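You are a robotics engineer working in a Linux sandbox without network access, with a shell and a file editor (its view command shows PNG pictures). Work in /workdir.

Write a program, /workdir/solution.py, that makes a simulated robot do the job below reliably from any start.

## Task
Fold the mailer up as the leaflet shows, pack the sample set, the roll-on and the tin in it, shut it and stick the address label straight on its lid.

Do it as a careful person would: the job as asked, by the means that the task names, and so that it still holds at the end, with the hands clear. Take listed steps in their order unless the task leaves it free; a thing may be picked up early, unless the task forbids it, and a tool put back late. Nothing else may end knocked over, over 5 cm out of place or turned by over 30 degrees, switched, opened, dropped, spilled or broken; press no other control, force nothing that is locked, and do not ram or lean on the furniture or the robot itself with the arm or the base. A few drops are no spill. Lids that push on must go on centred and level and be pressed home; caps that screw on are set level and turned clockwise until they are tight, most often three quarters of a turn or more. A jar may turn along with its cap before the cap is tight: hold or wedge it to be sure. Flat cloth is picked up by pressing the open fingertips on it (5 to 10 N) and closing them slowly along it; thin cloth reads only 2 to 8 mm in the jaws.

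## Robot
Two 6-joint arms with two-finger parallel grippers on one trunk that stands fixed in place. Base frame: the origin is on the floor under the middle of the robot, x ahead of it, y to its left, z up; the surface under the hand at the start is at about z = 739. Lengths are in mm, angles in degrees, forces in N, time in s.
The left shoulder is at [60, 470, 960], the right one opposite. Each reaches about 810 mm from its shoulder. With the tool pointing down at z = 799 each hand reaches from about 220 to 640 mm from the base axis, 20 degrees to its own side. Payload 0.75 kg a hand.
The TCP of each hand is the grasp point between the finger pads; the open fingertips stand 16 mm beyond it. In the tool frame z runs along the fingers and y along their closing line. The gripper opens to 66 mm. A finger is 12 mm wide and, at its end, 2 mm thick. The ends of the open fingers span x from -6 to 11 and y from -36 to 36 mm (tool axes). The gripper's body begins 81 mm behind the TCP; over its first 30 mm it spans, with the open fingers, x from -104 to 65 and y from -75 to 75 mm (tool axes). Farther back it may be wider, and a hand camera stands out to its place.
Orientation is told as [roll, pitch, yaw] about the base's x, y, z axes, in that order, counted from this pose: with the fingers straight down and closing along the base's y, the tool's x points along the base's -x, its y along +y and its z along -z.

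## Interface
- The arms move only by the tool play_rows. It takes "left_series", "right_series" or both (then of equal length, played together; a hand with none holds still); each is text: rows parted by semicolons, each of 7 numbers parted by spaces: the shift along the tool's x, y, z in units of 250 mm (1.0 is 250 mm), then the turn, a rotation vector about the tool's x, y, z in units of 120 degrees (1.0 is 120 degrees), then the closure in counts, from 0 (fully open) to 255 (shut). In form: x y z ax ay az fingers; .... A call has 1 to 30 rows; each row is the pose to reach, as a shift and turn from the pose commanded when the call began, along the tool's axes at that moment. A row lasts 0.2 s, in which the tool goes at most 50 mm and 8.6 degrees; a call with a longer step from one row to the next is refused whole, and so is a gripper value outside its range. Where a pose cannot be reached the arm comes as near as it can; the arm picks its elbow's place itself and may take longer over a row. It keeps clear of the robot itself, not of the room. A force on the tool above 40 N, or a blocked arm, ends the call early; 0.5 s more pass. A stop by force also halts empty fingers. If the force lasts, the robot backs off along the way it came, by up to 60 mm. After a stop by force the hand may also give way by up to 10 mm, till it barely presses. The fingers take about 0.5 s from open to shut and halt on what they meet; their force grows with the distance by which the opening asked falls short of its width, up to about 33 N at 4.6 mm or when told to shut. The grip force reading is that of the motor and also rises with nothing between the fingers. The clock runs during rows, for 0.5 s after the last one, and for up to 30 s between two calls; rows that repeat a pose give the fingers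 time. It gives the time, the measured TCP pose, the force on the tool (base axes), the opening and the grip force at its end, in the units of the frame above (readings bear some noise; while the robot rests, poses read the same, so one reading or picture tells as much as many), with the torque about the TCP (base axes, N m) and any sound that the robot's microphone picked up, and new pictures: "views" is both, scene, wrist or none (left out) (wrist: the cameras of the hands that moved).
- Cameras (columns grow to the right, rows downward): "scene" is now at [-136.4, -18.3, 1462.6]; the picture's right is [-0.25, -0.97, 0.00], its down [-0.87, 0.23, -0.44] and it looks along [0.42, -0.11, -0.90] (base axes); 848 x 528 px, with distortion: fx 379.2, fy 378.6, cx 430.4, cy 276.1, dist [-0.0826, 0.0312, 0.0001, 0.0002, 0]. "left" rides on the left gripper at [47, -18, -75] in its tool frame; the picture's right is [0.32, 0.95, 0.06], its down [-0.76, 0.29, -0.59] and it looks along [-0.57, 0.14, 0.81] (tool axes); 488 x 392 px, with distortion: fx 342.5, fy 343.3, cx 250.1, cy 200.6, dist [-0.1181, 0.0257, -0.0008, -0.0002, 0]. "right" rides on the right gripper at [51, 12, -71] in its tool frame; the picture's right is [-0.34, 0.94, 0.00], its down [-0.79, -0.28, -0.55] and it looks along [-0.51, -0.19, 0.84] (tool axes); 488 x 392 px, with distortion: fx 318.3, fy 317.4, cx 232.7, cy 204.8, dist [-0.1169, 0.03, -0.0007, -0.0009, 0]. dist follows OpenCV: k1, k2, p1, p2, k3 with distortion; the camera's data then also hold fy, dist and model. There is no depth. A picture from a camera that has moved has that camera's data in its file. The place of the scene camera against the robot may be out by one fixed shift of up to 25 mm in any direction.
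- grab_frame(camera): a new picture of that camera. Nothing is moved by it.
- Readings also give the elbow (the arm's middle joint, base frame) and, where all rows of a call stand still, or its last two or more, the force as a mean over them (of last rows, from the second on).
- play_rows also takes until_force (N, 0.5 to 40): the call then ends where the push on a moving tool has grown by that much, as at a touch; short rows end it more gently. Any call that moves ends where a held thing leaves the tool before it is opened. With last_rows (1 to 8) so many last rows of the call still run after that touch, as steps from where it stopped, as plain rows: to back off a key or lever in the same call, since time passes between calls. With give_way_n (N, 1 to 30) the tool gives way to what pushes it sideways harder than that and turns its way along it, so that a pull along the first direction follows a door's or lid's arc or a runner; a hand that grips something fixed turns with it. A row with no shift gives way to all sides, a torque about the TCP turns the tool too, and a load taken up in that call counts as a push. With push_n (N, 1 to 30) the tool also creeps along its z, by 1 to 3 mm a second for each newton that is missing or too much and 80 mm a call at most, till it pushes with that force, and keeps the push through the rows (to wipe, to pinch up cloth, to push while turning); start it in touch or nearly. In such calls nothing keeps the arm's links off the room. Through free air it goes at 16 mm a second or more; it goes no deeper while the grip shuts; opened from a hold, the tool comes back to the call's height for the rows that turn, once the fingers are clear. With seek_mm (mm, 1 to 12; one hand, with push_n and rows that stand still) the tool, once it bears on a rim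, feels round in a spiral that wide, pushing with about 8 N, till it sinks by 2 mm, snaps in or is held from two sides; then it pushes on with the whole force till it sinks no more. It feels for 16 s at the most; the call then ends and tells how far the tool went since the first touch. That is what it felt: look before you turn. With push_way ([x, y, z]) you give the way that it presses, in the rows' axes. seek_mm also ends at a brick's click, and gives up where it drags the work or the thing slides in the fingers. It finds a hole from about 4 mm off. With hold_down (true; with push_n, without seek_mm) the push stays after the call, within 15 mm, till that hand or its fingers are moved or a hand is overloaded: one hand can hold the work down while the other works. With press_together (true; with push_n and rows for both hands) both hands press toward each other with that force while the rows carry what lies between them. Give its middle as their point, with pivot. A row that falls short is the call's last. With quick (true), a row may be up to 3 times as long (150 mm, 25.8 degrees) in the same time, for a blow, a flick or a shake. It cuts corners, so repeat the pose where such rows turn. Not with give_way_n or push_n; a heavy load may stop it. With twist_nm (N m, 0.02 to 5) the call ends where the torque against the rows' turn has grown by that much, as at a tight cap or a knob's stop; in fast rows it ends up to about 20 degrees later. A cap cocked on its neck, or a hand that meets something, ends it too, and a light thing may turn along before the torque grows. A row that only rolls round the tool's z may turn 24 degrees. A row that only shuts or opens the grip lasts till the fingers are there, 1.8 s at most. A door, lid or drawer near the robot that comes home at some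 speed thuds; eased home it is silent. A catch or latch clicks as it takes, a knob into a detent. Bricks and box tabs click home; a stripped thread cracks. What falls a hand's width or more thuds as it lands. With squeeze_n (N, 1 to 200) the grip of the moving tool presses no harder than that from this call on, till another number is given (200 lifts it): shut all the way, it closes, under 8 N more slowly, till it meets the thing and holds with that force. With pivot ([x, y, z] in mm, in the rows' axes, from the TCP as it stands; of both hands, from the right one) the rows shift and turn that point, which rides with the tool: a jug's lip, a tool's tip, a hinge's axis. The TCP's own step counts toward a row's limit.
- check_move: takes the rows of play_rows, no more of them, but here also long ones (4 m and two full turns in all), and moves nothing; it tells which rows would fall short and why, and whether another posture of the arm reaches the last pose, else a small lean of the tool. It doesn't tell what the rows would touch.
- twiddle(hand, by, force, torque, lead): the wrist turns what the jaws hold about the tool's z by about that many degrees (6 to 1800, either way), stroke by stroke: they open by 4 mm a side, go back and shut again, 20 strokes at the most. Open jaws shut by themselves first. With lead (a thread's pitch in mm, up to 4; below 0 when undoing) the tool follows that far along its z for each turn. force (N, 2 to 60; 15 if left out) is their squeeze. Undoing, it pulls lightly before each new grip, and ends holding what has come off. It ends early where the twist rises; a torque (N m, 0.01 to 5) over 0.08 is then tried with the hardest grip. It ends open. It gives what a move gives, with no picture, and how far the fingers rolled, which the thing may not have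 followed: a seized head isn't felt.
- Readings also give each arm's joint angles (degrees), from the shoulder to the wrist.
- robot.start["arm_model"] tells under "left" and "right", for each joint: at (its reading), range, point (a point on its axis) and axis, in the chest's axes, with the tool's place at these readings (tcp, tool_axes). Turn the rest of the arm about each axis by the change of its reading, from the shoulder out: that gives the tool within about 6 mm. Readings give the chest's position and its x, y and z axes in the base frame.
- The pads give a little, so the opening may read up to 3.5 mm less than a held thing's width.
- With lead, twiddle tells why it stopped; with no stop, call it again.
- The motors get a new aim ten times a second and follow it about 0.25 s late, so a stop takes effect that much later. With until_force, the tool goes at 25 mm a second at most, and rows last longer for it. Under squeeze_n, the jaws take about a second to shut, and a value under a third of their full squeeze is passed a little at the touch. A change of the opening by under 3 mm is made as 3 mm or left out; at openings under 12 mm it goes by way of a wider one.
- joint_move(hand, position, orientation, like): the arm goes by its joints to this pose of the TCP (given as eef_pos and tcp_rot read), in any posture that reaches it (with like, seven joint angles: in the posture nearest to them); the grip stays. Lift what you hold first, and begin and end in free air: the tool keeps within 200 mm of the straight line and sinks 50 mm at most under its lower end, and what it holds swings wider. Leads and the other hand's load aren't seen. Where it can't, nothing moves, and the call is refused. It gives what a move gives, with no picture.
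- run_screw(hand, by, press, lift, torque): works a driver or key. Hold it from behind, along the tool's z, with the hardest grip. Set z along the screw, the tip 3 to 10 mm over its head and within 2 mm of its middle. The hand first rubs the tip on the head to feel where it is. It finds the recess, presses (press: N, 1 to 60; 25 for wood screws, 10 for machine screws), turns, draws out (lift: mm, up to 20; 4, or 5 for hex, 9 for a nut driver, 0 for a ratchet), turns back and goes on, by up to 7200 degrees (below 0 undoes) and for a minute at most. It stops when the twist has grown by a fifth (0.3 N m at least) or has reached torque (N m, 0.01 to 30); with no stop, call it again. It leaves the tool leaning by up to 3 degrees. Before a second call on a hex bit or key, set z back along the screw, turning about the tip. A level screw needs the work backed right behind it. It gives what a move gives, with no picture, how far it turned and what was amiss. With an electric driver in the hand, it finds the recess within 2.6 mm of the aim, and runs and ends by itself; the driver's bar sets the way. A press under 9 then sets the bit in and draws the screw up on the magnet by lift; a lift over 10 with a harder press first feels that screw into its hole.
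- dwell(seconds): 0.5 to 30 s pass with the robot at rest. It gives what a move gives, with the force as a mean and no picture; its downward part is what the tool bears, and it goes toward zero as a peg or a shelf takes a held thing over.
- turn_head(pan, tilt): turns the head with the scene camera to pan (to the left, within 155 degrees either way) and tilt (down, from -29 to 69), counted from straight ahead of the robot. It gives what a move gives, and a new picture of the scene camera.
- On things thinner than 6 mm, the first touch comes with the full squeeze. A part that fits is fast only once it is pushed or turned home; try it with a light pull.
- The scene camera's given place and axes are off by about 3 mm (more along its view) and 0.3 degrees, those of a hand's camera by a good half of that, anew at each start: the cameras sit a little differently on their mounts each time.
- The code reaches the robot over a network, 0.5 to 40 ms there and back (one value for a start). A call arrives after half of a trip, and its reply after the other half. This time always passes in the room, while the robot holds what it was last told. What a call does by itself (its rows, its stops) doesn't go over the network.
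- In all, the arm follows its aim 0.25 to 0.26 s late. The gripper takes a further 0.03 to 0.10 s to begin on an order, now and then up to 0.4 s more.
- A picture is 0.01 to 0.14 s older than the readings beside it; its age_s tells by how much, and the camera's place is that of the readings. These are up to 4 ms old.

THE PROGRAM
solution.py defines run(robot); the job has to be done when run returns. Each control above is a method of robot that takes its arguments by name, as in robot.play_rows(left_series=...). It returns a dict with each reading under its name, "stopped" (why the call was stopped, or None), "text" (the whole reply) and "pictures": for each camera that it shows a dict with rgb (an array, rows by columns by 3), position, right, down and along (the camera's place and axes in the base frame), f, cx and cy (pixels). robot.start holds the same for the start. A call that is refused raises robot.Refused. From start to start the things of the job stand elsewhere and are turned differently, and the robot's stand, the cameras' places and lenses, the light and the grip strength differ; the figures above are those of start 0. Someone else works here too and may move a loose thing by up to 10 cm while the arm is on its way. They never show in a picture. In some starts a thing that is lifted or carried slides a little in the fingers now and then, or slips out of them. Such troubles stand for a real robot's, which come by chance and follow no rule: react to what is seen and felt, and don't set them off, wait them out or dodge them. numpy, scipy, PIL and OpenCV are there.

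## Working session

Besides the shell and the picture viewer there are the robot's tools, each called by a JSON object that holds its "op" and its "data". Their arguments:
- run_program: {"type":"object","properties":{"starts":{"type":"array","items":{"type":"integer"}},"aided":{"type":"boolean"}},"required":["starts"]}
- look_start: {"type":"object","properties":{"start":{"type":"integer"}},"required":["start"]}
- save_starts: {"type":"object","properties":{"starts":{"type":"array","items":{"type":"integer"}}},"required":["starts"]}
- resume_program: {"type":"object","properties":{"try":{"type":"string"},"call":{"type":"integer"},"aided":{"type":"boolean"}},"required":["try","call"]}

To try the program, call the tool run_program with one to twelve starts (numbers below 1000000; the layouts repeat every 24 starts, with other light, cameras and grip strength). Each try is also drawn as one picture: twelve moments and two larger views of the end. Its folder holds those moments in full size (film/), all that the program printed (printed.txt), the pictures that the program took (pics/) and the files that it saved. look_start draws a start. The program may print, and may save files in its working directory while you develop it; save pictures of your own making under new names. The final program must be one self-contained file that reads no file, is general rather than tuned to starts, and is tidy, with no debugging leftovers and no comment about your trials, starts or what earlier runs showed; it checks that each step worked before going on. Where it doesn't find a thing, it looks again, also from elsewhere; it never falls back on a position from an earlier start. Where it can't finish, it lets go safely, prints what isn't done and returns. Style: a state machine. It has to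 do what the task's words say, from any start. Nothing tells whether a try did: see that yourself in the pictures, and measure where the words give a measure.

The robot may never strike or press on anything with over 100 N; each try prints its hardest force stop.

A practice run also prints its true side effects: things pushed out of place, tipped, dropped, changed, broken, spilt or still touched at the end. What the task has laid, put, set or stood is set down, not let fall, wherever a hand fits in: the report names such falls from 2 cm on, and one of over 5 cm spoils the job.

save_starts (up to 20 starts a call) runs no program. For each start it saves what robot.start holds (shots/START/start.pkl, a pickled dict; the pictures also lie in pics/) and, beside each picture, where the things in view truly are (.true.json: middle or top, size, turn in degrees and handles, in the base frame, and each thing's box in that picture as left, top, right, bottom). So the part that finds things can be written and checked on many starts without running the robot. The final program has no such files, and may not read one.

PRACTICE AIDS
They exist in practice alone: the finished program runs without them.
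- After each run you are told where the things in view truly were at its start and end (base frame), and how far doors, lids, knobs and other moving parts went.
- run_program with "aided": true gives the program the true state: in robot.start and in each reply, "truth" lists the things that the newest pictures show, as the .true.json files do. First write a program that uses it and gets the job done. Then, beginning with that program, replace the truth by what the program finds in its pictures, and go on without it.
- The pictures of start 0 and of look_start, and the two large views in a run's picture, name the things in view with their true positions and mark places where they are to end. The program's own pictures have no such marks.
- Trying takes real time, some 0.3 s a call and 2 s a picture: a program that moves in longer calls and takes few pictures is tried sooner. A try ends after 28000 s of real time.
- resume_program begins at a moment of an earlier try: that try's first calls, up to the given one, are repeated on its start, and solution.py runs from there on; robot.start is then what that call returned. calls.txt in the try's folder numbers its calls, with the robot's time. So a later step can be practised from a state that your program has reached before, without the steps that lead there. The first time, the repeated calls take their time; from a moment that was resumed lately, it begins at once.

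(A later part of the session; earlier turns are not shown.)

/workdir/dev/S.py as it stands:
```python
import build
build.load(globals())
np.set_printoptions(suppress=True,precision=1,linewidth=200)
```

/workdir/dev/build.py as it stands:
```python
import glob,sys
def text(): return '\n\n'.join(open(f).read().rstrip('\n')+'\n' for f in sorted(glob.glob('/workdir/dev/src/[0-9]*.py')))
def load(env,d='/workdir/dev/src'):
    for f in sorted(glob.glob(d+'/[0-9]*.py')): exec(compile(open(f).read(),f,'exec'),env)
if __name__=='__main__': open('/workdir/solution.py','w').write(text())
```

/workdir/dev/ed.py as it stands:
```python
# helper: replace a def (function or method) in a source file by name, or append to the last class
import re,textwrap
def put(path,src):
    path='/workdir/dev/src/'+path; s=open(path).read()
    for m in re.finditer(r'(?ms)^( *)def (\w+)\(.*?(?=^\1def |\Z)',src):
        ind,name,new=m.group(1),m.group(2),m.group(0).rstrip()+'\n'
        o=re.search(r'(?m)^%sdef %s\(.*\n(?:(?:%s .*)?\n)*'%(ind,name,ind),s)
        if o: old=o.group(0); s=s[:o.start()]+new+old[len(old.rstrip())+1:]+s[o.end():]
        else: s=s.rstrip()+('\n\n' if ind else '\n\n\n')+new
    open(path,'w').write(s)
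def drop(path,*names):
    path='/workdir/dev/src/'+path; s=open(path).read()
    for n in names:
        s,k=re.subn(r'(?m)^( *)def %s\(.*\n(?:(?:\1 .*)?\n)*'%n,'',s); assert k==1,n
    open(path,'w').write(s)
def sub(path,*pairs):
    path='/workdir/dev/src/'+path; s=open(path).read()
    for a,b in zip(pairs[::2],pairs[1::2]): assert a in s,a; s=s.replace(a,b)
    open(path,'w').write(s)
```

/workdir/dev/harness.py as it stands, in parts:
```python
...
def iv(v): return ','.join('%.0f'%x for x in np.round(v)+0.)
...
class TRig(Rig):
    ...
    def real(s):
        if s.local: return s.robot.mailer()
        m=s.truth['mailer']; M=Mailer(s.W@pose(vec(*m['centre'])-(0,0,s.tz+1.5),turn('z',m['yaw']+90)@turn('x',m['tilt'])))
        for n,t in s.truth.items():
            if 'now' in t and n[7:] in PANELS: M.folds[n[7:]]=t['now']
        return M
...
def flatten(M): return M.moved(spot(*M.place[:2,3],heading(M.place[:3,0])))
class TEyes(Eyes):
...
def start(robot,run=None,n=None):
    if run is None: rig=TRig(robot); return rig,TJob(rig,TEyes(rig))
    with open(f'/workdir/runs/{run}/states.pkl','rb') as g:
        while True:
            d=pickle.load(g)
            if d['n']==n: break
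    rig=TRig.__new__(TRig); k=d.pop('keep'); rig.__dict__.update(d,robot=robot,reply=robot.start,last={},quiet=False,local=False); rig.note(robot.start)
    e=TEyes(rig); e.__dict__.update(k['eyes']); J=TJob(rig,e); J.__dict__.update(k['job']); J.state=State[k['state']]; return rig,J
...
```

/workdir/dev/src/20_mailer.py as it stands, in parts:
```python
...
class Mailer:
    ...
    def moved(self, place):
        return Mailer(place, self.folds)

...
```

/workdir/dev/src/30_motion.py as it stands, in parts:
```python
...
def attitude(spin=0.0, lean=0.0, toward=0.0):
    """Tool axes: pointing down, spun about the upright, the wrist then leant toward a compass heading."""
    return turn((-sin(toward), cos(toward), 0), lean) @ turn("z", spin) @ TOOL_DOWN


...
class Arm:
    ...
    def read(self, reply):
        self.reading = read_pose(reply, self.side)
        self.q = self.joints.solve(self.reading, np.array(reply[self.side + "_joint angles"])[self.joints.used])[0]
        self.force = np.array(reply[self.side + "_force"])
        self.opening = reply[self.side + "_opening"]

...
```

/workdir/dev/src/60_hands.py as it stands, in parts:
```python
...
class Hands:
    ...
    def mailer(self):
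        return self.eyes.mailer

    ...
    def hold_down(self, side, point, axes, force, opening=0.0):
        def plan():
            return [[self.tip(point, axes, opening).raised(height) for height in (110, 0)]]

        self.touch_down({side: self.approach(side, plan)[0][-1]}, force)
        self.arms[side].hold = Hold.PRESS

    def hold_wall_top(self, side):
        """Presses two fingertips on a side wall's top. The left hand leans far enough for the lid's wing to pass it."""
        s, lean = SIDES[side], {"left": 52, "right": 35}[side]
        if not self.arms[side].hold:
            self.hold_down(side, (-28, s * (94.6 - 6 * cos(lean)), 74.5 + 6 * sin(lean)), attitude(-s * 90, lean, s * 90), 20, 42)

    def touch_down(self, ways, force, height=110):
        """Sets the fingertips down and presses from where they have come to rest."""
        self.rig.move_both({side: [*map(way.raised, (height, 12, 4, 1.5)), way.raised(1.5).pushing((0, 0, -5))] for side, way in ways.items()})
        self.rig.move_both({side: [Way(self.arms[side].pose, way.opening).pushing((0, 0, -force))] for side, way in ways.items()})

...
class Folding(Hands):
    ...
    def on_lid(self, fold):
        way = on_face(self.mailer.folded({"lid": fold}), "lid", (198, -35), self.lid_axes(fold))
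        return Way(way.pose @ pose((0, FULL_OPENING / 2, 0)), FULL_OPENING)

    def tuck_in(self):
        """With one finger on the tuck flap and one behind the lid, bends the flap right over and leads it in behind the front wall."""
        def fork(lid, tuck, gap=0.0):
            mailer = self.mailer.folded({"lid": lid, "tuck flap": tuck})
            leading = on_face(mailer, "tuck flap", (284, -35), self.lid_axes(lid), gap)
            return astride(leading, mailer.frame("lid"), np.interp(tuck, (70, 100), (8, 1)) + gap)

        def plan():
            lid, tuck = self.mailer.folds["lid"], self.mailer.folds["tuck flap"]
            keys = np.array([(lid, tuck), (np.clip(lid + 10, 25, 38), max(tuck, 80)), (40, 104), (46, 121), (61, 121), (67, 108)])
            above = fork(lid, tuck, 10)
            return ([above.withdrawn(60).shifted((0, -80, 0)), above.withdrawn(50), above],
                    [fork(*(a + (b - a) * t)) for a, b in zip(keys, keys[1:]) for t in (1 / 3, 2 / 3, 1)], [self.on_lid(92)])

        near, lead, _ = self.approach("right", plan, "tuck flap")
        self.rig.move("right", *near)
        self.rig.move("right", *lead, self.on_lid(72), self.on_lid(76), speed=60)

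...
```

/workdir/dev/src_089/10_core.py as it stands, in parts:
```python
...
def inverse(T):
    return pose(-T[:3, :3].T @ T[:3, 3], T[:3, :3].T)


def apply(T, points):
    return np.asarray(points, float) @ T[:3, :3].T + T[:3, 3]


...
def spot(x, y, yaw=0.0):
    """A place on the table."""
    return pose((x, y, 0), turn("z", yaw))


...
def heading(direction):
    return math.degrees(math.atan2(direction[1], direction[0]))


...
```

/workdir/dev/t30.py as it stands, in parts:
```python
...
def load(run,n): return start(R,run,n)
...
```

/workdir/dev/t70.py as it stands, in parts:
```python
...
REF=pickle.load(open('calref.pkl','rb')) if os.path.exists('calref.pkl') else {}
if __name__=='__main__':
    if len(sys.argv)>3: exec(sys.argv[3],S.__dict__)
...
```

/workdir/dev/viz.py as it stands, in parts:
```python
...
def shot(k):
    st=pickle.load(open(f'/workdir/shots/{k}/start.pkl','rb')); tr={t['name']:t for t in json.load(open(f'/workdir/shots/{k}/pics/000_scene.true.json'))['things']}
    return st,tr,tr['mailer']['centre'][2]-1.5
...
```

{"op": "run_program", "data": {"starts": [132,133,134,135,138,139], "aided": true}}

```text
start 132: the program ran to its end; ended at 1219 s after 767 calls; force stops 0; side effects: none; picture: runs/092_start132/film.png
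truly, at the start (base frame, mm): mailer middle [285.0, -124.0, 736.0], turned -88.0 degrees; sample set middle [509.0, 111.0, 743.0], turned -111.0 degrees; mailer inside top [289.0, -124.0, 738.0], turned -88.0 degrees; roll-on middle [384.0, 110.0, 743.0], turned 78.0 degrees; tin middle [269.0, 208.0, 743.0], turned 140.0 degrees; address label middle [358.0, -451.0, 810.0], turned -87.0 degrees; mailer left inner wall middle [277.0, 86.0, 736.0], turned to 0.0 degrees (shut 90.0, open 0.0); mailer left wall top middle [278.0, 48.0, 736.0], turned to 0.0 degrees (shut 90.0, open 0.0); mailer left outer wall middle [280.0, 9.0, 736.0], turned to -0.0 degrees (shut 90.0, open 0.0); mailer right back ear middle [383.0, -242.0, 736.0], turned to 0.0 degrees (shut 90.0, open 0.0); mailer right outer wall middle [291.0, -258.0, 736.0], turned to -0.0 degrees (shut 90.0, open 0.0); mailer left back ear middle [374.0, 0.0, 736.0], turned to 0.0 degrees (shut 90.0, open 0.0); mailer right wall top middle [292.0, -297.0, 736.0], turned to 0.0 degrees (shut 90.0, open 0.0); mailer right inner wall middle [294.0, -335.0, 736.0], turned to 0.0 degrees (shut 90.0, open 0.0); mailer back wall middle [380.0, -121.0, 736.0], turned to -0.0 degrees (shut 90.0, open 0.0); mailer right lid wing middle [477.0, -231.0, 736.0], turned to 0.0 degrees (shut 90.0, open 0.0)
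truly, at the end (base frame, mm): address label middle [378.0, -33.0, 807.0], turned -94.0 degrees; mailer right wall top middle [370.0, -115.0, 807.0], turned to 93.0 degrees (shut 90.0, open 0.0); mailer left wall top middle [380.0, 75.0, 807.0], turned to 93.2 degrees (shut 90.0, open 0.0); label feeder middle [401.0, -449.0, 772.0], turned -87.0 degrees; mailer right outer wall middle [370.0, -119.0, 772.0], turned to 89.6 degrees (shut 90.0, open 0.0); mailer left outer wall middle [380.0, 78.0, 772.0], turned to 89.6 degrees (shut 90.0, open 0.0); mailer right inner wall middle [370.0, -112.0, 772.0], turned to 86.4 degrees (shut 90.0, open 0.0); mailer left inner wall middle [380.0, 71.0, 772.0], turned to 86.3 degrees (shut 90.0, open 0.0); mailer lid middle [375.0, -20.0, 805.0], turned to 91.3 degrees (shut 90.0, open 0.0); mailer front wall middle [316.0, -17.0, 772.0], turned to 89.4 degrees (shut 90.0, open 0.0); mailer tuck flap middle [319.0, -17.0, 771.0], turned to 88.3 degrees (shut 90.0, open 0.0); mailer back wall middle [433.0, -23.0, 772.0], turned to 91.0 degrees (shut 90.0, open 0.0)
truly, parts that move: mailer left inner wall turns from 90 (shut) to 0 (open) degrees: 0 at the start, 0 to 110.3 on the way, 86.3 at the end; mailer left wall top turns from 90 (shut) to 0 (open) degrees: 0 at the start, 0 to 94.2 on the way, 93.2 at the end; mailer left outer wall turns from 90 (shut) to 0 (open) degrees: -0 at the start, -0 to 90.3 on the way, 89.6 at the end; mailer right back ear turns from 90 (shut) to 0 (open) degrees: 0 at the start, 0 to 147.1 on the way, 89.5 at the end; mailer right outer wall turns from 90 (shut) to 0 (open) degrees: -0 at the start, -0.1 to 90.3 on the way, 89.6 at the end; mailer left back ear turns from 90 (shut) to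 0 (open) degrees: 0 at the start, 0 to 145.8 on the way, 89.5 at the end; mailer right wall top turns from 90 (shut) to 0 (open) degrees: 0 at the start, 0 to 94.2 on the way, 93 at the end; mailer right inner wall turns from 90 (shut) to 0 (open) degrees: 0 at the start, 0 to 110 on the way, 86.4 at the end

start 133: the program ran to its end; ended at 1026 s after 606 calls; force stops 0; side effects: wj mailer left roll is still touched; picture: runs/092_start133/film.png
truly, at the start (base frame, mm): mailer middle [259.0, -83.0, 736.0], turned -89.0 degrees; sample set middle [572.0, 112.0, 743.0], turned -14.0 degrees; mailer inside top [263.0, -83.0, 738.0], turned -89.0 degrees; roll-on middle [371.0, 161.0, 743.0], turned -177.0 degrees; tin middle [258.0, 234.0, 743.0], turned -39.0 degrees; address label middle [491.0, -382.0, 810.0], turned -135.0 degrees; mailer right back ear middle [354.0, -203.0, 736.0], turned to 0.0 degrees (shut 90.0, open 0.0); mailer right lid wing middle [448.0, -193.0, 736.0], turned to 0.0 degrees (shut 90.0, open 0.0); mailer back wall middle [354.0, -82.0, 736.0], turned to -0.0 degrees (shut 90.0, open 0.0); mailer left back ear middle [350.0, 40.0, 736.0], turned to 0.0 degrees (shut 90.0, open 0.0); mailer lid middle [446.0, -80.0, 736.0], turned to -0.0 degrees (shut 90.0, open 0.0); mailer left lid wing middle [444.0, 34.0, 736.0], turned to 0.0 degrees (shut 90.0, open 0.0); mailer left inner wall middle [255.0, 128.0, 736.0], turned to 0.0 degrees (shut 90.0, open 0.0); mailer left wall top middle [256.0, 90.0, 736.0], turned to 0.0 degrees (shut 90.0, open 0.0); mailer right outer wall middle [261.0, -217.0, 736.0], turned to -0.0 degrees (shut 90.0, open 0.0); mailer left outer wall middle [257.0, 51.0, 736.0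], turned to -0.0 degrees (shut 90.0, open 0.0)
truly, at the end (base frame, mm): mailer middle [377.0, -15.0, 737.0], turned -91.0 degrees; sample set middle [379.0, -23.0, 746.0], turned -1.0 degrees; mailer inside top [381.0, -15.0, 738.0], turned -91.0 degrees; roll-on middle [375.0, -75.0, 746.0], turned 179.0 degrees; tin middle [378.0, 41.0, 746.0], turned 40.0 degrees; address label middle [491.0, -382.0, 810.0], turned -135.0 degrees; mailer left wall top middle [379.0, 80.0, 807.0], turned to 93.4 degrees (shut 90.0, open 0.0); mailer left front ear middle [346.0, 81.0, 771.0], turned to 89.5 degrees (shut 90.0, open 0.0); mailer left outer wall middle [379.0, 84.0, 772.0], turned to 89.7 degrees (shut 90.0, open 0.0); mailer left inner wall middle [379.0, 76.0, 772.0], turned to 86.0 degrees (shut 90.0, open 0.0); mailer left lid wing middle [409.0, 70.0, 864.0], turned to 93.1 degrees (shut 90.0, open 0.0); mailer front wall middle [318.0, -14.0, 772.0], turned to 90.1 degrees (shut 90.0, open 0.0); mailer lid middle [435.0, -16.0, 865.0], turned to 1.5 degrees (shut 90.0, open 0.0); mailer back wall middle [436.0, -16.0, 772.0], turned to 90.1 degrees (shut 90.0, open 0.0); mailer tuck flap middle [406.0, -15.0, 939.0], turned to 56.8 degrees (shut 90.0, open 0.0); mailer right wall top middle [376.0, -110.0, 807.0], turned to 93.3 degrees (shut 90.0, open 0.0)
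truly, parts that move: mailer right back ear turns from 90 (shut) to 0 (open) degrees: 0 at the start, 0 to 146.3 on the way, 89.5 at the end; mailer right lid wing turns from 90 (shut) to 0 (open) degrees: 0 at the start, 0 to 158.7 on the way, 89 at the end; mailer back wall turns from 90 (shut) to 0 (open) degrees: -0 at the start, -0 to 90.7 on the way, 90.1 at the end; mailer left back ear turns from 90 (shut) to 0 (open) degrees: 0 at the start, 0 to 146.4 on the way, 89.5 at the end; mailer lid turns from 90 (shut) to 0 (open) degrees: -0 at the start, -1.5 to 3 on the way, 1.5 at the end; mailer left lid wing turns from 90 (shut) to 0 (open) degrees: 0 at the start, 0 to 157.3 on the way, 93.1 at the end; mailer left inner wall turns from 90 (shut) to 0 (open) degrees: 0 at the start, 0 to 109.7 on the way, 86 at the end; mailer left wall top turns from 90 (shut) to 0 (open) degrees: 0 at the start, 0 to 94.4 on the way, 93.4 at the end

start 134: the program ran to its end; ended at 1108 s after 668 calls; force stops 0; side effects: none; picture: runs/092_start134/film.png
truly, at the start (base frame, mm): mailer middle [276.0, 40.0, 731.0], turned -86.0 degrees; sample set middle [455.0, 285.0, 738.0], turned 111.0 degrees; mailer inside top [280.0, 40.0, 733.0], turned -86.0 degrees; roll-on middle [623.0, 226.0, 738.0], turned -102.0 degrees; tin middle [367.0, 318.0, 738.0], turned -65.0 degrees; address label middle [523.0, -302.0, 805.0], turned -86.0 degrees; mailer right back ear middle [378.0, -74.0, 731.0], turned to 0.0 degrees (shut 90.0, open 0.0); mailer right outer wall middle [286.0, -94.0, 731.0], turned to -0.0 degrees (shut 90.0, open 0.0); mailer right wall top middle [289.0, -132.0, 731.0], turned to 0.0 degrees (shut 90.0, open 0.0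); mailer right inner wall middle [292.0, -170.0, 731.0], turned to 0.0 degrees (shut 90.0, open 0.0); mailer left lid wing middle [455.0, 167.0, 731.0], turned to 0.0 degrees (shut 90.0, open 0.0); mailer right lid wing middle [471.0, -60.0, 731.0], turned to 0.0 degrees (shut 90.0, open 0.0); mailer back wall middle [371.0, 47.0, 731.0], turned to -0.0 degrees (shut 90.0, open 0.0); mailer left back ear middle [360.0, 168.0, 731.0], turned to 0.0 degrees (shut 90.0, open 0.0); mailer lid middle [463.0, 54.0, 731.0], turned to -0.0 degrees (shut 90.0, open 0.0); mailer left inner wall middle [261.0, 251.0, 731.0], turned to 0.0 degrees (shut 90.0, open 0.0)
truly, at the end (base frame, mm): address label middle [385.0, -27.0, 802.0], turned -88.0 degrees; mailer left wall top middle [378.0, 82.0, 802.0], turned to 94.7 degrees (shut 90.0, open 0.0); mailer right wall top middle [387.0, -108.0, 802.0], turned to 93.0 degrees (shut 90.0, open 0.0); mailer left outer wall middle [378.0, 85.0, 767.0], turned to 89.6 degrees (shut 90.0, open 0.0); mailer right outer wall middle [387.0, -111.0, 767.0], turned to 89.6 degrees (shut 90.0, open 0.0); mailer left lid wing middle [380.0, 74.0, 774.0], turned to 89.0 degrees (shut 90.0, open 0.0); mailer left inner wall middle [378.0, 78.0, 767.0], turned to 84.9 degrees (shut 90.0, open 0.0); mailer right inner wall middle [387.0, -104.0, 767.0], turned to 86.4 degrees (shut 90.0, open 0.0); label feeder middle [566.0, -298.0, 767.0], turned -86.0 degrees; mailer lid middle [383.0, -13.0, 800.0], turned to 91.4 degrees (shut 90.0, open 0.0); mailer front wall middle [323.0, -16.0, 767.0], turned to 89.4 degrees (shut 90.0, open 0.0); mailer tuck flap middle [326.0, -16.0, 766.0], turned to 88.2 degrees (shut 90.0, open 0.0); mailer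 back wall middle [441.0, -10.0, 767.0], turned to 90.9 degrees (shut 90.0, open 0.0); face cloth middle [429.0, -582.0, 756.0], its own corners [[397.0, -526.0, 735.0], [464.0, -619.0, 737.0], [501.0, -680.0, 735.0], [463.0, -534.0, 766.0]], 23% lying open
truly, parts that move: mailer right back ear turns from 90 (shut) to 0 (open) degrees: 0 at the start, 0 to 148.2 on the way, 89.5 at the end; mailer right outer wall turns from 90 (shut) to 0 (open) degrees: -0 at the start, -0.1 to 90.3 on the way, 89.6 at the end; mailer right wall top turns from 90 (shut) to 0 (open) degrees: 0 at the start, 0 to 94.1 on the way, 93 at the end; mailer right inner wall turns from 90 (shut) to 0 (open) degrees: 0 at the start, 0 to 110 on the way, 86.4 at the end; mailer left lid wing turns from 90 (shut) to 0 (open) degrees: 0 at the start, -1.4 to 157.2 on the way, 89 at the end; mailer right lid wing turns from 90 (shut) to 0 (open) degrees: 0 at the start, -0.9 to 155.6 on the way, 92.2 at the end; mailer back wall turns from 90 (shut) to 0 (open) degrees: -0 at the start, -0 to 91 on the way, 90.9 at the end; mailer left back ear turns from 90 (shut) to 0 (open) degrees: 0 at the start, 0 to 147.9 on the way, 89.5 at the end

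start 135: the program ran to its end; ended at 1129 s after 684 calls; force stops 0; side effects: wj mailer left roll is still touched; picture: runs/092_start135/film.png
truly, at the start (base frame, mm): mailer middle [322.0, -56.0, 737.0], turned -117.0 degrees; sample set middle [465.0, 225.0, 744.0], turned -149.0 degrees; mailer inside top [326.0, -58.0, 739.0], turned -117.0 degrees; roll-on middle [560.0, 79.0, 744.0], turned -27.0 degrees; tin middle [247.0, 152.0, 744.0], turned -179.0 degrees; address label middle [426.0, -448.0, 811.0], turned -66.0 degrees; mailer left front ear middle [295.0, 94.0, 737.0], turned to -0.0 degrees (shut 90.0, open 0.0); mailer left outer wall middle [384.0, 63.0, 737.0], turned to -0.0 degrees (shut 90.0, open 0.0); mailer left wall top middle [402.0, 97.0, 737.0], turned to 0.0 degrees (shut 90.0, open 0.0); mailer left inner wall middle [419.0, 131.0, 737.0], turned to 0.0 degrees (shut 90.0, open 0.0); mailer left back ear middle [461.0, 9.0, 737.0], turned to 0.0 degrees (shut 90.0, open 0.0); mailer front wall middle [239.0, -13.0, 737.0], turned to 0.0 degrees (shut 90.0, open 0.0); mailer right outer wall middle [261.0, -175.0, 737.0], turned to -0.0 degrees (shut 90.0, open 0.0); mailer right back ear middle [349.0, -207.0, 737.0], turned to 0.0 degrees (shut 90.0, open 0.0); mailer right wall top middle [243.0, -210.0, 737.0], turned to 0.0 degrees (shut 90.0, open 0.0); mailer back wall middle [406.0, -100.0, 737.0], turned to -0.0 degrees (shut 90.0, open 0.0)
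truly, at the end (base frame, mm): mailer middle [382.0, -5.0, 738.0], turned -88.0 degrees; sample set middle [385.0, -54.0, 747.0], turned 3.0 degrees; mailer inside top [386.0, -5.0, 739.0], turned -88.0 degrees; roll-on middle [382.0, 0.0, 747.0], turned 3.0 degrees; tin middle [382.0, 44.0, 747.0], turned -36.0 degrees; address label middle [426.0, -448.0, 811.0], turned -66.0 degrees; mailer left wall top middle [378.0, 91.0, 808.0], turned to 95.0 degrees (shut 90.0, open 0.0); mailer left front ear middle [346.0, 89.0, 772.0], turned to 89.5 degrees (shut 90.0, open 0.0); mailer left inner wall middle [378.0, 87.0, 773.0], turned to 85.1 degrees (shut 90.0, open 0.0); mailer left outer wall middle [378.0, 94.0, 773.0], turned to 89.6 degrees (shut 90.0, open 0.0); mailer left lid wing middle [410.0, 83.0, 865.0], turned to 92.7 degrees (shut 90.0, open 0.0); mailer front wall middle [323.0, -7.0, 773.0], turned to 90.0 degrees (shut 90.0, open 0.0); mailer lid middle [440.0, -2.0, 866.0], turned to 1.4 degrees (shut 90.0, open 0.0); mailer back wall middle [441.0, -2.0, 773.0], turned to 89.9 degrees (shut 90.0, open 0.0); mailer tuck flap middle [413.0, -3.0, 942.0], turned to 53.7 degrees (shut 90.0, open 0.0); mailer right wall top middle [386.0, -100.0, 809.0], turned to 93.5 degrees (shut 90.0, open 0.0)
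truly, parts that move: mailer left front ear turns from 90 (shut) to 0 (open) degrees: -0 at the start, -26.1 to 142.9 on the way, 89.5 at the end; mailer left outer wall turns from 90 (shut) to 0 (open) degrees: -0 at the start, -0 to 90.3 on the way, 89.6 at the end; mailer left wall top turns from 90 (shut) to 0 (open) degrees: 0 at the start, 0 to 95 on the way, 95 at the end; mailer left inner wall turns from 90 (shut) to 0 (open) degrees: 0 at the start, 0 to 110.4 on the way, 85.1 at the end; mailer left back ear turns from 90 (shut) to 0 (open) degrees: 0 at the start, 0 to 143 on the way, 89.5 at the end; mailer front wall turns from 90 (shut) to 0 (open) degrees: 0 at the start, 0 to 147.4 on the way, 90 at the end; mailer right outer wall turns from 90 (shut) to 0 (open) degrees: -0 at the start, -0.1 to 90.3 on the way, 89.6 at the end; mailer right back ear turns from 90 (shut) to 0 (open) degrees: 0 at the start, 0 to 148.5 on the way, 89.5 at the end

start 138: the program ran to its end; ended at 1156 s after 680 calls; force stops 0; side effects: none; picture: runs/092_start138/film.png
truly, at the start (base frame, mm): mailer middle [303.0, -140.0, 733.0], turned -97.0 degrees; sample set middle [260.0, 209.0, 739.0], turned 2.0 degrees; mailer inside top [307.0, -140.0, 734.0], turned -97.0 degrees; roll-on middle [506.0, 103.0, 739.0], turned -170.0 degrees; tin middle [576.0, 50.0, 740.0], turned -155.0 degrees; address label middle [442.0, -405.0, 806.0], turned -99.0 degrees; mailer right back ear middle [382.0, -271.0, 733.0], turned to 0.0 degrees (shut 90.0, open 0.0); mailer back wall middle [397.0, -150.0, 733.0], turned to -0.0 degrees (shut 90.0, open 0.0); mailer right outer wall middle [288.0, -273.0, 733.0], turned to -0.0 degrees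 (shut 90.0, open 0.0); mailer right wall top middle [283.0, -311.0, 733.0], turned to 0.0 degrees (shut 90.0, open 0.0); mailer right lid wing middle [476.0, -274.0, 733.0], turned to 0.0 degrees (shut 90.0, open 0.0); mailer lid middle [489.0, -161.0, 733.0], turned to -0.0 degrees (shut 90.0, open 0.0); mailer right inner wall middle [279.0, -349.0, 733.0], turned to 0.0 degrees (shut 90.0, open 0.0); mailer front wall middle [209.0, -129.0, 733.0], turned to 0.0 degrees (shut 90.0, open 0.0); mailer left inner wall middle [327.0, 70.0, 733.0], turned to 0.0 degrees (shut 90.0, open 0.0); mailer left wall top middle [323.0, 32.0, 733.0], turned to 0.0 degrees (shut 90.0, open 0.0)
truly, at the end (base frame, mm): address label middle [382.0, -37.0, 803.0], turned -90.0 degrees; mailer right wall top middle [380.0, -118.0, 803.0], turned to 93.6 degrees (shut 90.0, open 0.0); mailer left wall top middle [378.0, 72.0, 804.0], turned to 93.3 degrees (shut 90.0, open 0.0); label feeder middle [484.0, -412.0, 769.0], turned -99.0 degrees; mailer right outer wall middle [380.0, -121.0, 768.0], turned to 89.6 degrees (shut 90.0, open 0.0); mailer left outer wall middle [378.0, 76.0, 768.0], turned to 89.6 degrees (shut 90.0, open 0.0); mailer right inner wall middle [380.0, -114.0, 768.0], turned to 85.8 degrees (shut 90.0, open 0.0); mailer left lid wing middle [379.0, 63.0, 775.0], turned to 92.0 degrees (shut 90.0, open 0.0); mailer left inner wall middle [378.0, 68.0, 768.0], turned to 86.1 degrees (shut 90.0, open 0.0); mailer lid middle [379.0, -23.0, 801.0], turned to 91.3 degrees (shut 90.0, open 0.0); mailer front wall middle [319.0, -23.0, 768.0], turned to 89.3 degrees (shut 90.0, open 0.0); mailer tuck flap middle [322.0, -23.0, 767.0], turned to 88.4 degrees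 (shut 90.0, open 0.0); mailer back wall middle [437.0, -22.0, 768.0], turned to 91.0 degrees (shut 90.0, open 0.0)
truly, parts that move: mailer right back ear turns from 90 (shut) to 0 (open) degrees: 0 at the start, 0 to 147 on the way, 89.5 at the end; mailer back wall turns from 90 (shut) to 0 (open) degrees: -0 at the start, -0 to 91.1 on the way, 91 at the end; mailer right outer wall turns from 90 (shut) to 0 (open) degrees: -0 at the start, -0 to 90.3 on the way, 89.6 at the end; mailer right wall top turns from 90 (shut) to 0 (open) degrees: 0 at the start, 0 to 98.2 on the way, 93.6 at the end; mailer right lid wing turns from 90 (shut) to 0 (open) degrees: 0 at the start, 0 to 155.4 on the way, 92.3 at the end; mailer lid turns from 90 (shut) to 0 (open) degrees: -0 at the start, -1.7 to 91.3 on the way, 91.3 at the end; mailer right inner wall turns from 90 (shut) to 0 (open) degrees: 0 at the start, 0 to 109.7 on the way, 85.8 at the end; mailer front wall turns from 90 (shut) to 0 (open) degrees: 0 at the start, 0 to 146.1 on the way, 89.3 at the end

start 139: the program ran to its end; ended at 1061 s after 611 calls; force stops 0; side effects: wj mailer left roll is still touched; picture: runs/092_start139/film.png
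truly, at the start (base frame, mm): mailer middle [346.0, -114.0, 732.0], turned -117.0 degrees; sample set middle [604.0, 60.0, 738.0], turned -135.0 degrees; mailer inside top [350.0, -116.0, 733.0], turned -117.0 degrees; roll-on middle [496.0, 172.0, 738.0], turned -173.0 degrees; tin middle [321.0, 146.0, 739.0], turned -8.0 degrees; address label middle [455.0, -422.0, 806.0], turned -88.0 degrees; mailer right back ear middle [375.0, -264.0, 732.0], turned to 0.0 degrees (shut 90.0, open 0.0); mailer right lid wing middle [463.0, -299.0, 732.0], turned to 0.0 degrees (shut 90.0, open 0.0); mailer back wall middle [431.0, -156.0, 732.0], turned to -0.0 degrees (shut 90.0, open 0.0); label feeder middle [498.0, -420.0, 768.0], turned -88.0 degrees; mailer lid middle [514.0, -198.0, 732.0], turned to -0.0 degrees (shut 90.0, open 0.0); mailer right outer wall middle [286.0, -233.0, 732.0], turned to -0.0 degrees (shut 90.0, open 0.0); mailer left front ear middle [318.0, 37.0, 732.0], turned to -0.0 degrees (shut 90.0, open 0.0); mailer right wall top middle [269.0, -268.0, 732.0], turned to 0.0 degrees (shut 90.0, open 0.0); mailer left wall top middle [424.0, 41.0, 732.0], turned to 0.0 degrees (shut 90.0, open 0.0); mailer left outer wall middle [407.0, 6.0, 732.0], turned to -0.0 degrees (shut 90.0, open 0.0)
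truly, at the end (base frame, mm): mailer middle [367.0, -15.0, 732.0], turned -89.0 degrees; sample set middle [369.0, -22.0, 741.0], turned 1.0 degrees; mailer inside top [371.0, -15.0, 733.0], turned -89.0 degrees; roll-on middle [369.0, -74.0, 741.0], turned 1.0 degrees; tin middle [369.0, 39.0, 742.0], turned 12.0 degrees; address label middle [455.0, -422.0, 806.0], turned -88.0 degrees; mailer left wall top middle [365.0, 80.0, 803.0], turned to 93.6 degrees (shut 90.0, open 0.0); mailer left front ear middle [333.0, 80.0, 766.0], turned to 89.6 degrees (shut 90.0, open 0.0); mailer left outer wall middle [365.0, 84.0, 768.0], turned to 90.0 degrees (shut 90.0, open 0.0); mailer left inner wall middle [365.0, 76.0, 768.0], turned to 85.8 degrees (shut 90.0, open 0.0); mailer left lid wing middle [399.0, 72.0, 861.0], turned to 91.7 degrees (shut 90.0, open 0.0); mailer front wall middle [308.0, -16.0, 767.0], turned to 90.1 degrees (shut 90.0, open 0.0); mailer lid middle [427.0, -14.0, 860.0], turned to 0.0 degrees (shut 90.0, open 0.0); mailer back wall middle [426.0, -14.0, 768.0], turned to 89.4 degrees (shut 90.0, open 0.0); mailer tuck flap middle [401.0, -14.0, 935.0], turned to 58.3 degrees (shut 90.0, open 0.0); mailer right wall top middle [369.0, -110.0, 803.0], turned to 93.6 degrees (shut 90.0, open 0.0)
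truly, parts that move: mailer right back ear turns from 90 (shut) to 0 (open) degrees: 0 at the start, 0 to 146.5 on the way, 89.5 at the end; mailer right lid wing turns from 90 (shut) to 0 (open) degrees: 0 at the start, 0 to 155.9 on the way, 92.4 at the end; mailer back wall turns from 90 (shut) to 0 (open) degrees: -0 at the start, -0 to 91.1 on the way, 89.4 at the end; mailer lid turns from 90 (shut) to 0 (open) degrees: -0 at the start, -1.7 to 0.8 on the way, 0 at the end; mailer right outer wall turns from 90 (shut) to 0 (open) degrees: -0 at the start, -0 to 90.3 on the way, 89.6 at the end; mailer left front ear turns from 90 (shut) to 0 (open) degrees: -0 at the start, -23.5 to 145.9 on the way, 89.6 at the end; mailer right wall top turns from 90 (shut) to 0 (open) degrees: 0 at the start, 0 to 94.9 on the way, 93.6 at the end; mailer left wall top turns from 90 (shut) to 0 (open) degrees: 0 at the start, 0 to 94.6 on the way, 93.6 at the end
```

```bash
cd /workdir/dev; ./ov 092 | cut -c1-300; ./shut 092_start132 6,19; for s in 134 138; do ./shut 092_start$s 6,11; done; tail -4 ../runs/092_start133/out.txt; echo; for s in 135; do awk '/FOLD_LID_FLAPS/{p=1} p' ../runs/092_start$s/out.txt | sed -E 's/(samp|roll|tin)\([^)]*\) ?//g' | grep -v "release\| q " | tail -34 | head -24| cut -c1-120; done
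```

```text
092_start132 121 LAY_OUT: the sample set is not between the fingers; 251 START_BACK_WALL: the left back ear stands at 9 degrees; 765 END State.DONE
092_start133 604 AttributeError: Can't get local object 'g.<locals>.o'
092_start134 123 LAY_OUT: the tin is not between the fingers; 464 PACK: stopped in row 1 (left hand): the held thing left the tool; the commanded pose is now the measured one; 666 END State.DONE
092_start135 126 LAY_OUT: stopped in row 2 (left hand): the held thing left the tool; the commanded pose is now the measured one; 336 FOLD_RIGHT_EARS: the right back ear stands at 14 degrees; 682 AttributeError: Can't get local object 'g.<locals>.o'
092_start138 106 LAY_OUT: the roll-on is not between the fingers; 513 PACK: the fingers do not pass the roll-on; 679 END State.DONE
092_start139 609 AttributeError: Can't get local object 'g.<locals>.o'
  708 1129s tuck_in:508  [R lag 0,0,1 F -5,-4,0 o45]
  709 1132s tuck_in:509 lid:19 tf:80 [R lag 4,-1,6 F 5,3,1 o48]
  710 1134s tuck_in:509 (378 -19 y-2) lid:36 tf:103 [R lag -2,3,4 F -1,0,7 o46]
  711 1135s tuck_in:509 lid:45 tf:117 [R lag -5,3,3 F -2,-1,6 o43]
  712 1137s tuck_in:509 (378 -20 y-2) lid:60 tf:126 [R lag -4,4,4 F 0,4,3 o42]
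  713 1138s tuck_in:509 lid:62 tf:111 [R lag -1,4,5 F 0,3,5 o58]
  714 1139s tuck_in:509 (377 -20 y-2) lid:65 tf:106 [R lag 5,1,6 F -3,-4,5 o66]
  718 1146s press_lid:515 (375 -22 y-3) fw:89 lid:91 tf:88 [R lag 3,-1,0 F 2,4,10 o66]
  719 1154s press_lid:516 (375 -23 y-3) 
  720 1156s press_lid:518 (373 -24 y-3) [R lag -1,1,3 F 4,3,-3 o66]
# 723 press_lid:518 (373 -24 y-3) lid:91 tf:88 lwt:93 liw:86 rwt:93 riw:86 ERR 0,1,0 tf+31 lwt-7 liw+8 rwt-7 riw+8
  724 1161s press_lid:518  [R lag -1,1,3 F 4,2,-1 o66]
  619 1032s tuck_in:508  [R lag 1,3,1 F -4,-3,1 o44]
  620 1037s tuck_in:509 (387 -11 y4) lid:64 tf:106 llw:111 [R lag 8,2,10 F -3,-4,7 o66]
  624 1043s press_lid:515 (385 -12 y3) fw:89 lid:91 tf:88 [R lag 2,-1,0 F 0,0,12 o66]
  625 1052s press_lid:516 
  626 1053s press_lid:518 (385 -13 y3) [R lag -1,0,2 F 4,4,-3 o66]
# 629 press_lid:518 (385 -13 y3) lid:91 tf:88 lwt:95 rwt:93 riw:86 ERR -2,-1,-1 tf+32 lwt-9 rwt-7 riw+8
  632 1078s tuck_in:508  [R lag 0,1,2 F -4,-4,0 o44]
  633 1083s tuck_in:509 lid:67 tf:105 [R lag 5,2,6 F -3,-2,4 o66]
  637 1090s press_lid:515 (380 -20 y0) lid:91 tf:88 [R lag 3,0,1 F 3,2,12 o65]
  638 1098s press_lid:516 
  639 1100s press_lid:518 (379 -20 y0) [R lag -2,1,2 F 4,4,-2 o66]
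# 642 press_lid:518 (379 -20 y0) lid:91 tf:88 lwt:93 liw:86 rwt:94 riw:86 ERR 0,-1,0 lwt-7 liw+8 rwt-8 riw+8
  File "/workdir/dev/harness.py", line 27, in call
    with open('states.pkl','ab') as g: pickle.dump(dict(n=s.n,arms=s.arms,truth=s.truth,tz=s.tz,W=s.W,clicks=s.clicks,keep=s.keep() if s.keep else None),g)
                                       ~~~~~~~~~~~^^^^^^^^^^^^^^^^^^^^^^^^^^^^^^^^^^^^^^^^^^^^^^^^^^^^^^^^^^^^^^^^^^^^^^^^^^^^^^^^^^^^^^^^^^^^^^^^^^^^^^^^^
AttributeError: Can't get local object 'g.<locals>.o'

         ~~~~^^^^^^^^^^^^^^^^^^^^^^^^^^^^^^^^^^^^^^^^^^^^^^^^^^^^^^^^^
  File "exp", line 18, in <module>
  File "/workdir/dev/src/80_job.py", line 27, in run
    self.step()
    ~~~~~~~~~^^
  File "/workdir/dev/harness.py", line 104, in step
    print('\n## %d %.0fs %s '%(s.rig.n,getattr(s.rig,"t",0),s.state.name),end=''); super().step()
                                                                                   ~~~~~~~~~~~~^^
  File "/workdir/dev/src/80_job.py", line 36, in step
    self.state = getattr(self, state.name.lower())()
                 ~~~~~~~~~~~~~~~~~~~~~~~~~~~~~~~~~^^
  File "/workdir/dev/src/80_job.py", line 259, in shut
    self.folding.tuck_in()
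    ~~~~~~~~~~~~~~~~~~~~^^
  File "exp", line 11, in g
  File "/workdir/dev/src/60_hands.py", line 507, in tuck_in
    near, lead, _ = self.approach("right", plan, "tuck flap")
                    ~~~~~~~~~~~~~^^^^^^^^^^^^^^^^^^^^^^^^^^^^
  File "/workdir/dev/src/60_hands.py", line 86, in approach
    self.prepare(side, *ways)
    ~~~~~~~~~~~~^^^^^^^^^^^^^
  File "/workdir/dev/src/60_hands.py", line 81, in prepare
    self.rig.swing(side, [self.station(side, ways[0]), *ways])
    ~~~~~~~~~~~~~~^^^^^^^^^^^^^^^^^^^^^^^^^^^^^^^^^^^^^^^^^^^^
```

```bash
cd /workdir/dev; cat > t85.py <<'EOF'
from harness import *
import glob,re
def states(run):
    with open(run+'/states.pkl','rb') as g:
        try:
            while True: yield pickle.load(g)
        except EOFError: pass
if __name__=='__main__':
  for run in sorted(sum((glob.glob('../runs/%s*'%a) for a in sys.argv[1:]),[])):
    t=open(run+'/out.txt',errors='ignore').read(); t=t[t.find('FOLD_LID_FLAPS'):]
    T=[int(m[1]) for m in re.finditer(r'  (\d+) \d+s tuck_in',t.split('press_lid')[0])]; H=[int(m[1]) for m in re.finditer(r'  (\d+) \d+s touch_down.*\[L',t)]
    if not T: continue
    N=[*H[:2],T[0],T[-1]]; o=run[8:]
    for d in states(run):
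        if d['n'] in N:
            r=TRig.__new__(TRig); r.__dict__.update(d,local=False); M=r.real(); a=d['arms']['left']; p=apply(inverse(flatten(M).place)@a.pose,(0,0,16))
            o+=' | %s y%.0f t%.0f F%s w%.0f'%(iv(p),heading(M.place[:3,0]),r.truth['mailer']['tilt'],iv(a.force),M.folds['left lid wing'])
    print(o)
EOF
python3 t85.py 092 091 088
```

```text
088_start101 | -32,90,80 y0 t0 F-1,-1,8 w93 | -32,90,79 y0 t0 F3,-3,17 w93 | -33,89,80 y-1 t0 F1,-1,19 w92 | -32,90,80 y-1 t0 F2,0,19 w94
088_start102 | -31,91,79 y1 t0 F1,-2,9 w93 | -31,91,79 y1 t0 F5,-6,15 w93 | -32,91,79 y1 t0 F2,0,19 w93 | -30,91,79 y0 t0 F3,-1,16 w93
088_start226 | -32,90,78 y0 t0 F0,0,8 w93 | -32,90,78 y0 t0 F2,-2,21 w93 | -32,90,78 y0 t0 F1,0,21 w93 | -32,91,78 y0 t0 F1,0,22 w93
088_start235 | -33,88,80 y2 t0 F0,-1,9 w92 | -32,88,80 y2 t0 F2,-1,17 w92 | -34,88,79 y1 t0 F1,0,20 w92 | -34,88,79 y1 t0 F1,1,19 w94
088_start244 | -31,92,76 y0 t0 F-1,0,10 w94 | -31,92,76 y0 t0 F-1,-1,20 w94 | -30,93,76 y0 t0 F1,-1,20 w94 | -31,93,76 y-2 t0 F0,-2,18 w94
088_start287 | -30,88,80 y0 t0 F1,1,9 w93 | -30,89,80 y0 t0 F4,-2,20 w93 | -31,89,80 y0 t0 F2,-1,19 w93 | -31,90,80 y-1 t0 F3,0,19 w93
088_start291 | -29,93,78 y0 t0 F0,-1,8 w93 | -29,93,77 y0 t0 F3,-4,18 w93 | -29,94,77 y0 t0 F0,-3,19 w92 | -30,94,77 y-2 t0 F2,-3,17 w92
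091_start125 | -32,89,79 y0 t0 F1,-1,9 w92 | -32,89,79 y0 t0 F2,-2,16 w92 | -31,89,79 y0 t0 F1,-1,18 w92 | -32,89,79 y0 t0 F1,0,20 w96
091_start132 | -29,90,79 y-1 t0 F0,1,9 w92 | -29,90,79 y-1 t0 F3,-3,23 w92 | -28,91,79 y-3 t0 F3,-1,21 w92 | -28,94,79 y-7 t0 F2,-1,11 w92
091_start134 | -28,89,79 y1 t0 F-1,1,10 w93 | -28,89,79 y1 t0 F1,0,25 w93 | -30,88,79 y0 t0 F2,0,25 w93 | -30,98,75 y-5 t0 F-1,1,9 w93
091_start136 | -29,88,80 y2 t0 F1,-1,8 w93 | -29,88,80 y2 t0 F4,-2,19 w93 | -28,89,80 y2 t0 F3,-2,23 w93 | -29,89,80 y2 t0 F0,0,12 w101
091_start138 | -28,90,79 y0 t0 F0,-2,8 w92 | -28,91,78 y0 t0 F4,-5,23 w92 | -27,93,77 y1 t0 F1,-2,22 w92 | -27,96,76 y-4 t0 F-1,2,10 w92
092_start132 | -31,91,81 y-1 t0 F1,0,10 w92 | -30,92,81 y-1 t0 F1,-2,22 w92 | -30,93,81 y-2 t0 F0,-1,23 w92 | -29,93,81 y-2 t0 F1,-1,23 w92
092_start134 | -31,88,81 y1 t0 F0,0,10 w88 | -30,88,81 y1 t0 F4,-3,23 w88 | -34,83,79 y3 t0 F2,-3,20 w88 | -33,84,79 y4 t0 F2,-2,20 w111
092_start138 | -27,90,81 y1 t0 F1,-1,9 w92 | -24,91,80 y1 t0 F0,-2,23 w92 | -24,91,80 y1 t0 F0,-1,23 w92 | -24,91,80 y1 t0 F1,-2,22 w92
```

```bash
cd /workdir/dev; cat > e_.py <<'EOF'
from ed import *
put('60_hands.py','''    def hold_wall_top(self, side):
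        s = SIDES[side]
        if not self.arms[side].hold:
            self.hold_down(side, (-28, s * 90.5, 78), attitude(-s * 90, 37, s * 90), 19, 42)
''')
sub('60_hands.py','(61, 121), (67, 108)','(62, 121), (69, 109)','self.on_lid(72), self.on_lid(76), speed','self.on_lid(74), self.on_lid(76), speed')
EOF
python3 e_.py
cat > exp.py <<'EOF'
import S,viz; S.TRIES=4; TEyes.cheat=False
rig,J=start(robot)
k=int(np.argmin([np.linalg.norm(np.subtract(viz.shot(i)[1]['mailer']['centre'][:2],rig.truth['mailer']['centre'][:2]))+abs(viz.shot(i)[1]['mailer']['yaw']-rig.truth['mailer']['yaw'])*3 for i in range(24)])); print('layout',k)
F=J.folding; f=F.tuck_in; todo=[{20:-16,21:-22,22:-12,23:-16}.get(k,0)]; ob=TEyes.observe
def g():
    d=todo.pop() if todo else 0
    if d:
        print('\n## forced',d)
        def o(s,*a): ob(s,*a); s.mailer=s.mailer.moved(s.mailer.place@spot(d,0))
        TEyes.observe=o
    else: rig.split=3*(k%2)
    try: f()
    finally: rig.split=0; TEyes.observe=ob
F.tuck_in=g
J.run(); print('\nEND',J.state)
EOF
python3 -c "import S"
```

```text
(no output)
```

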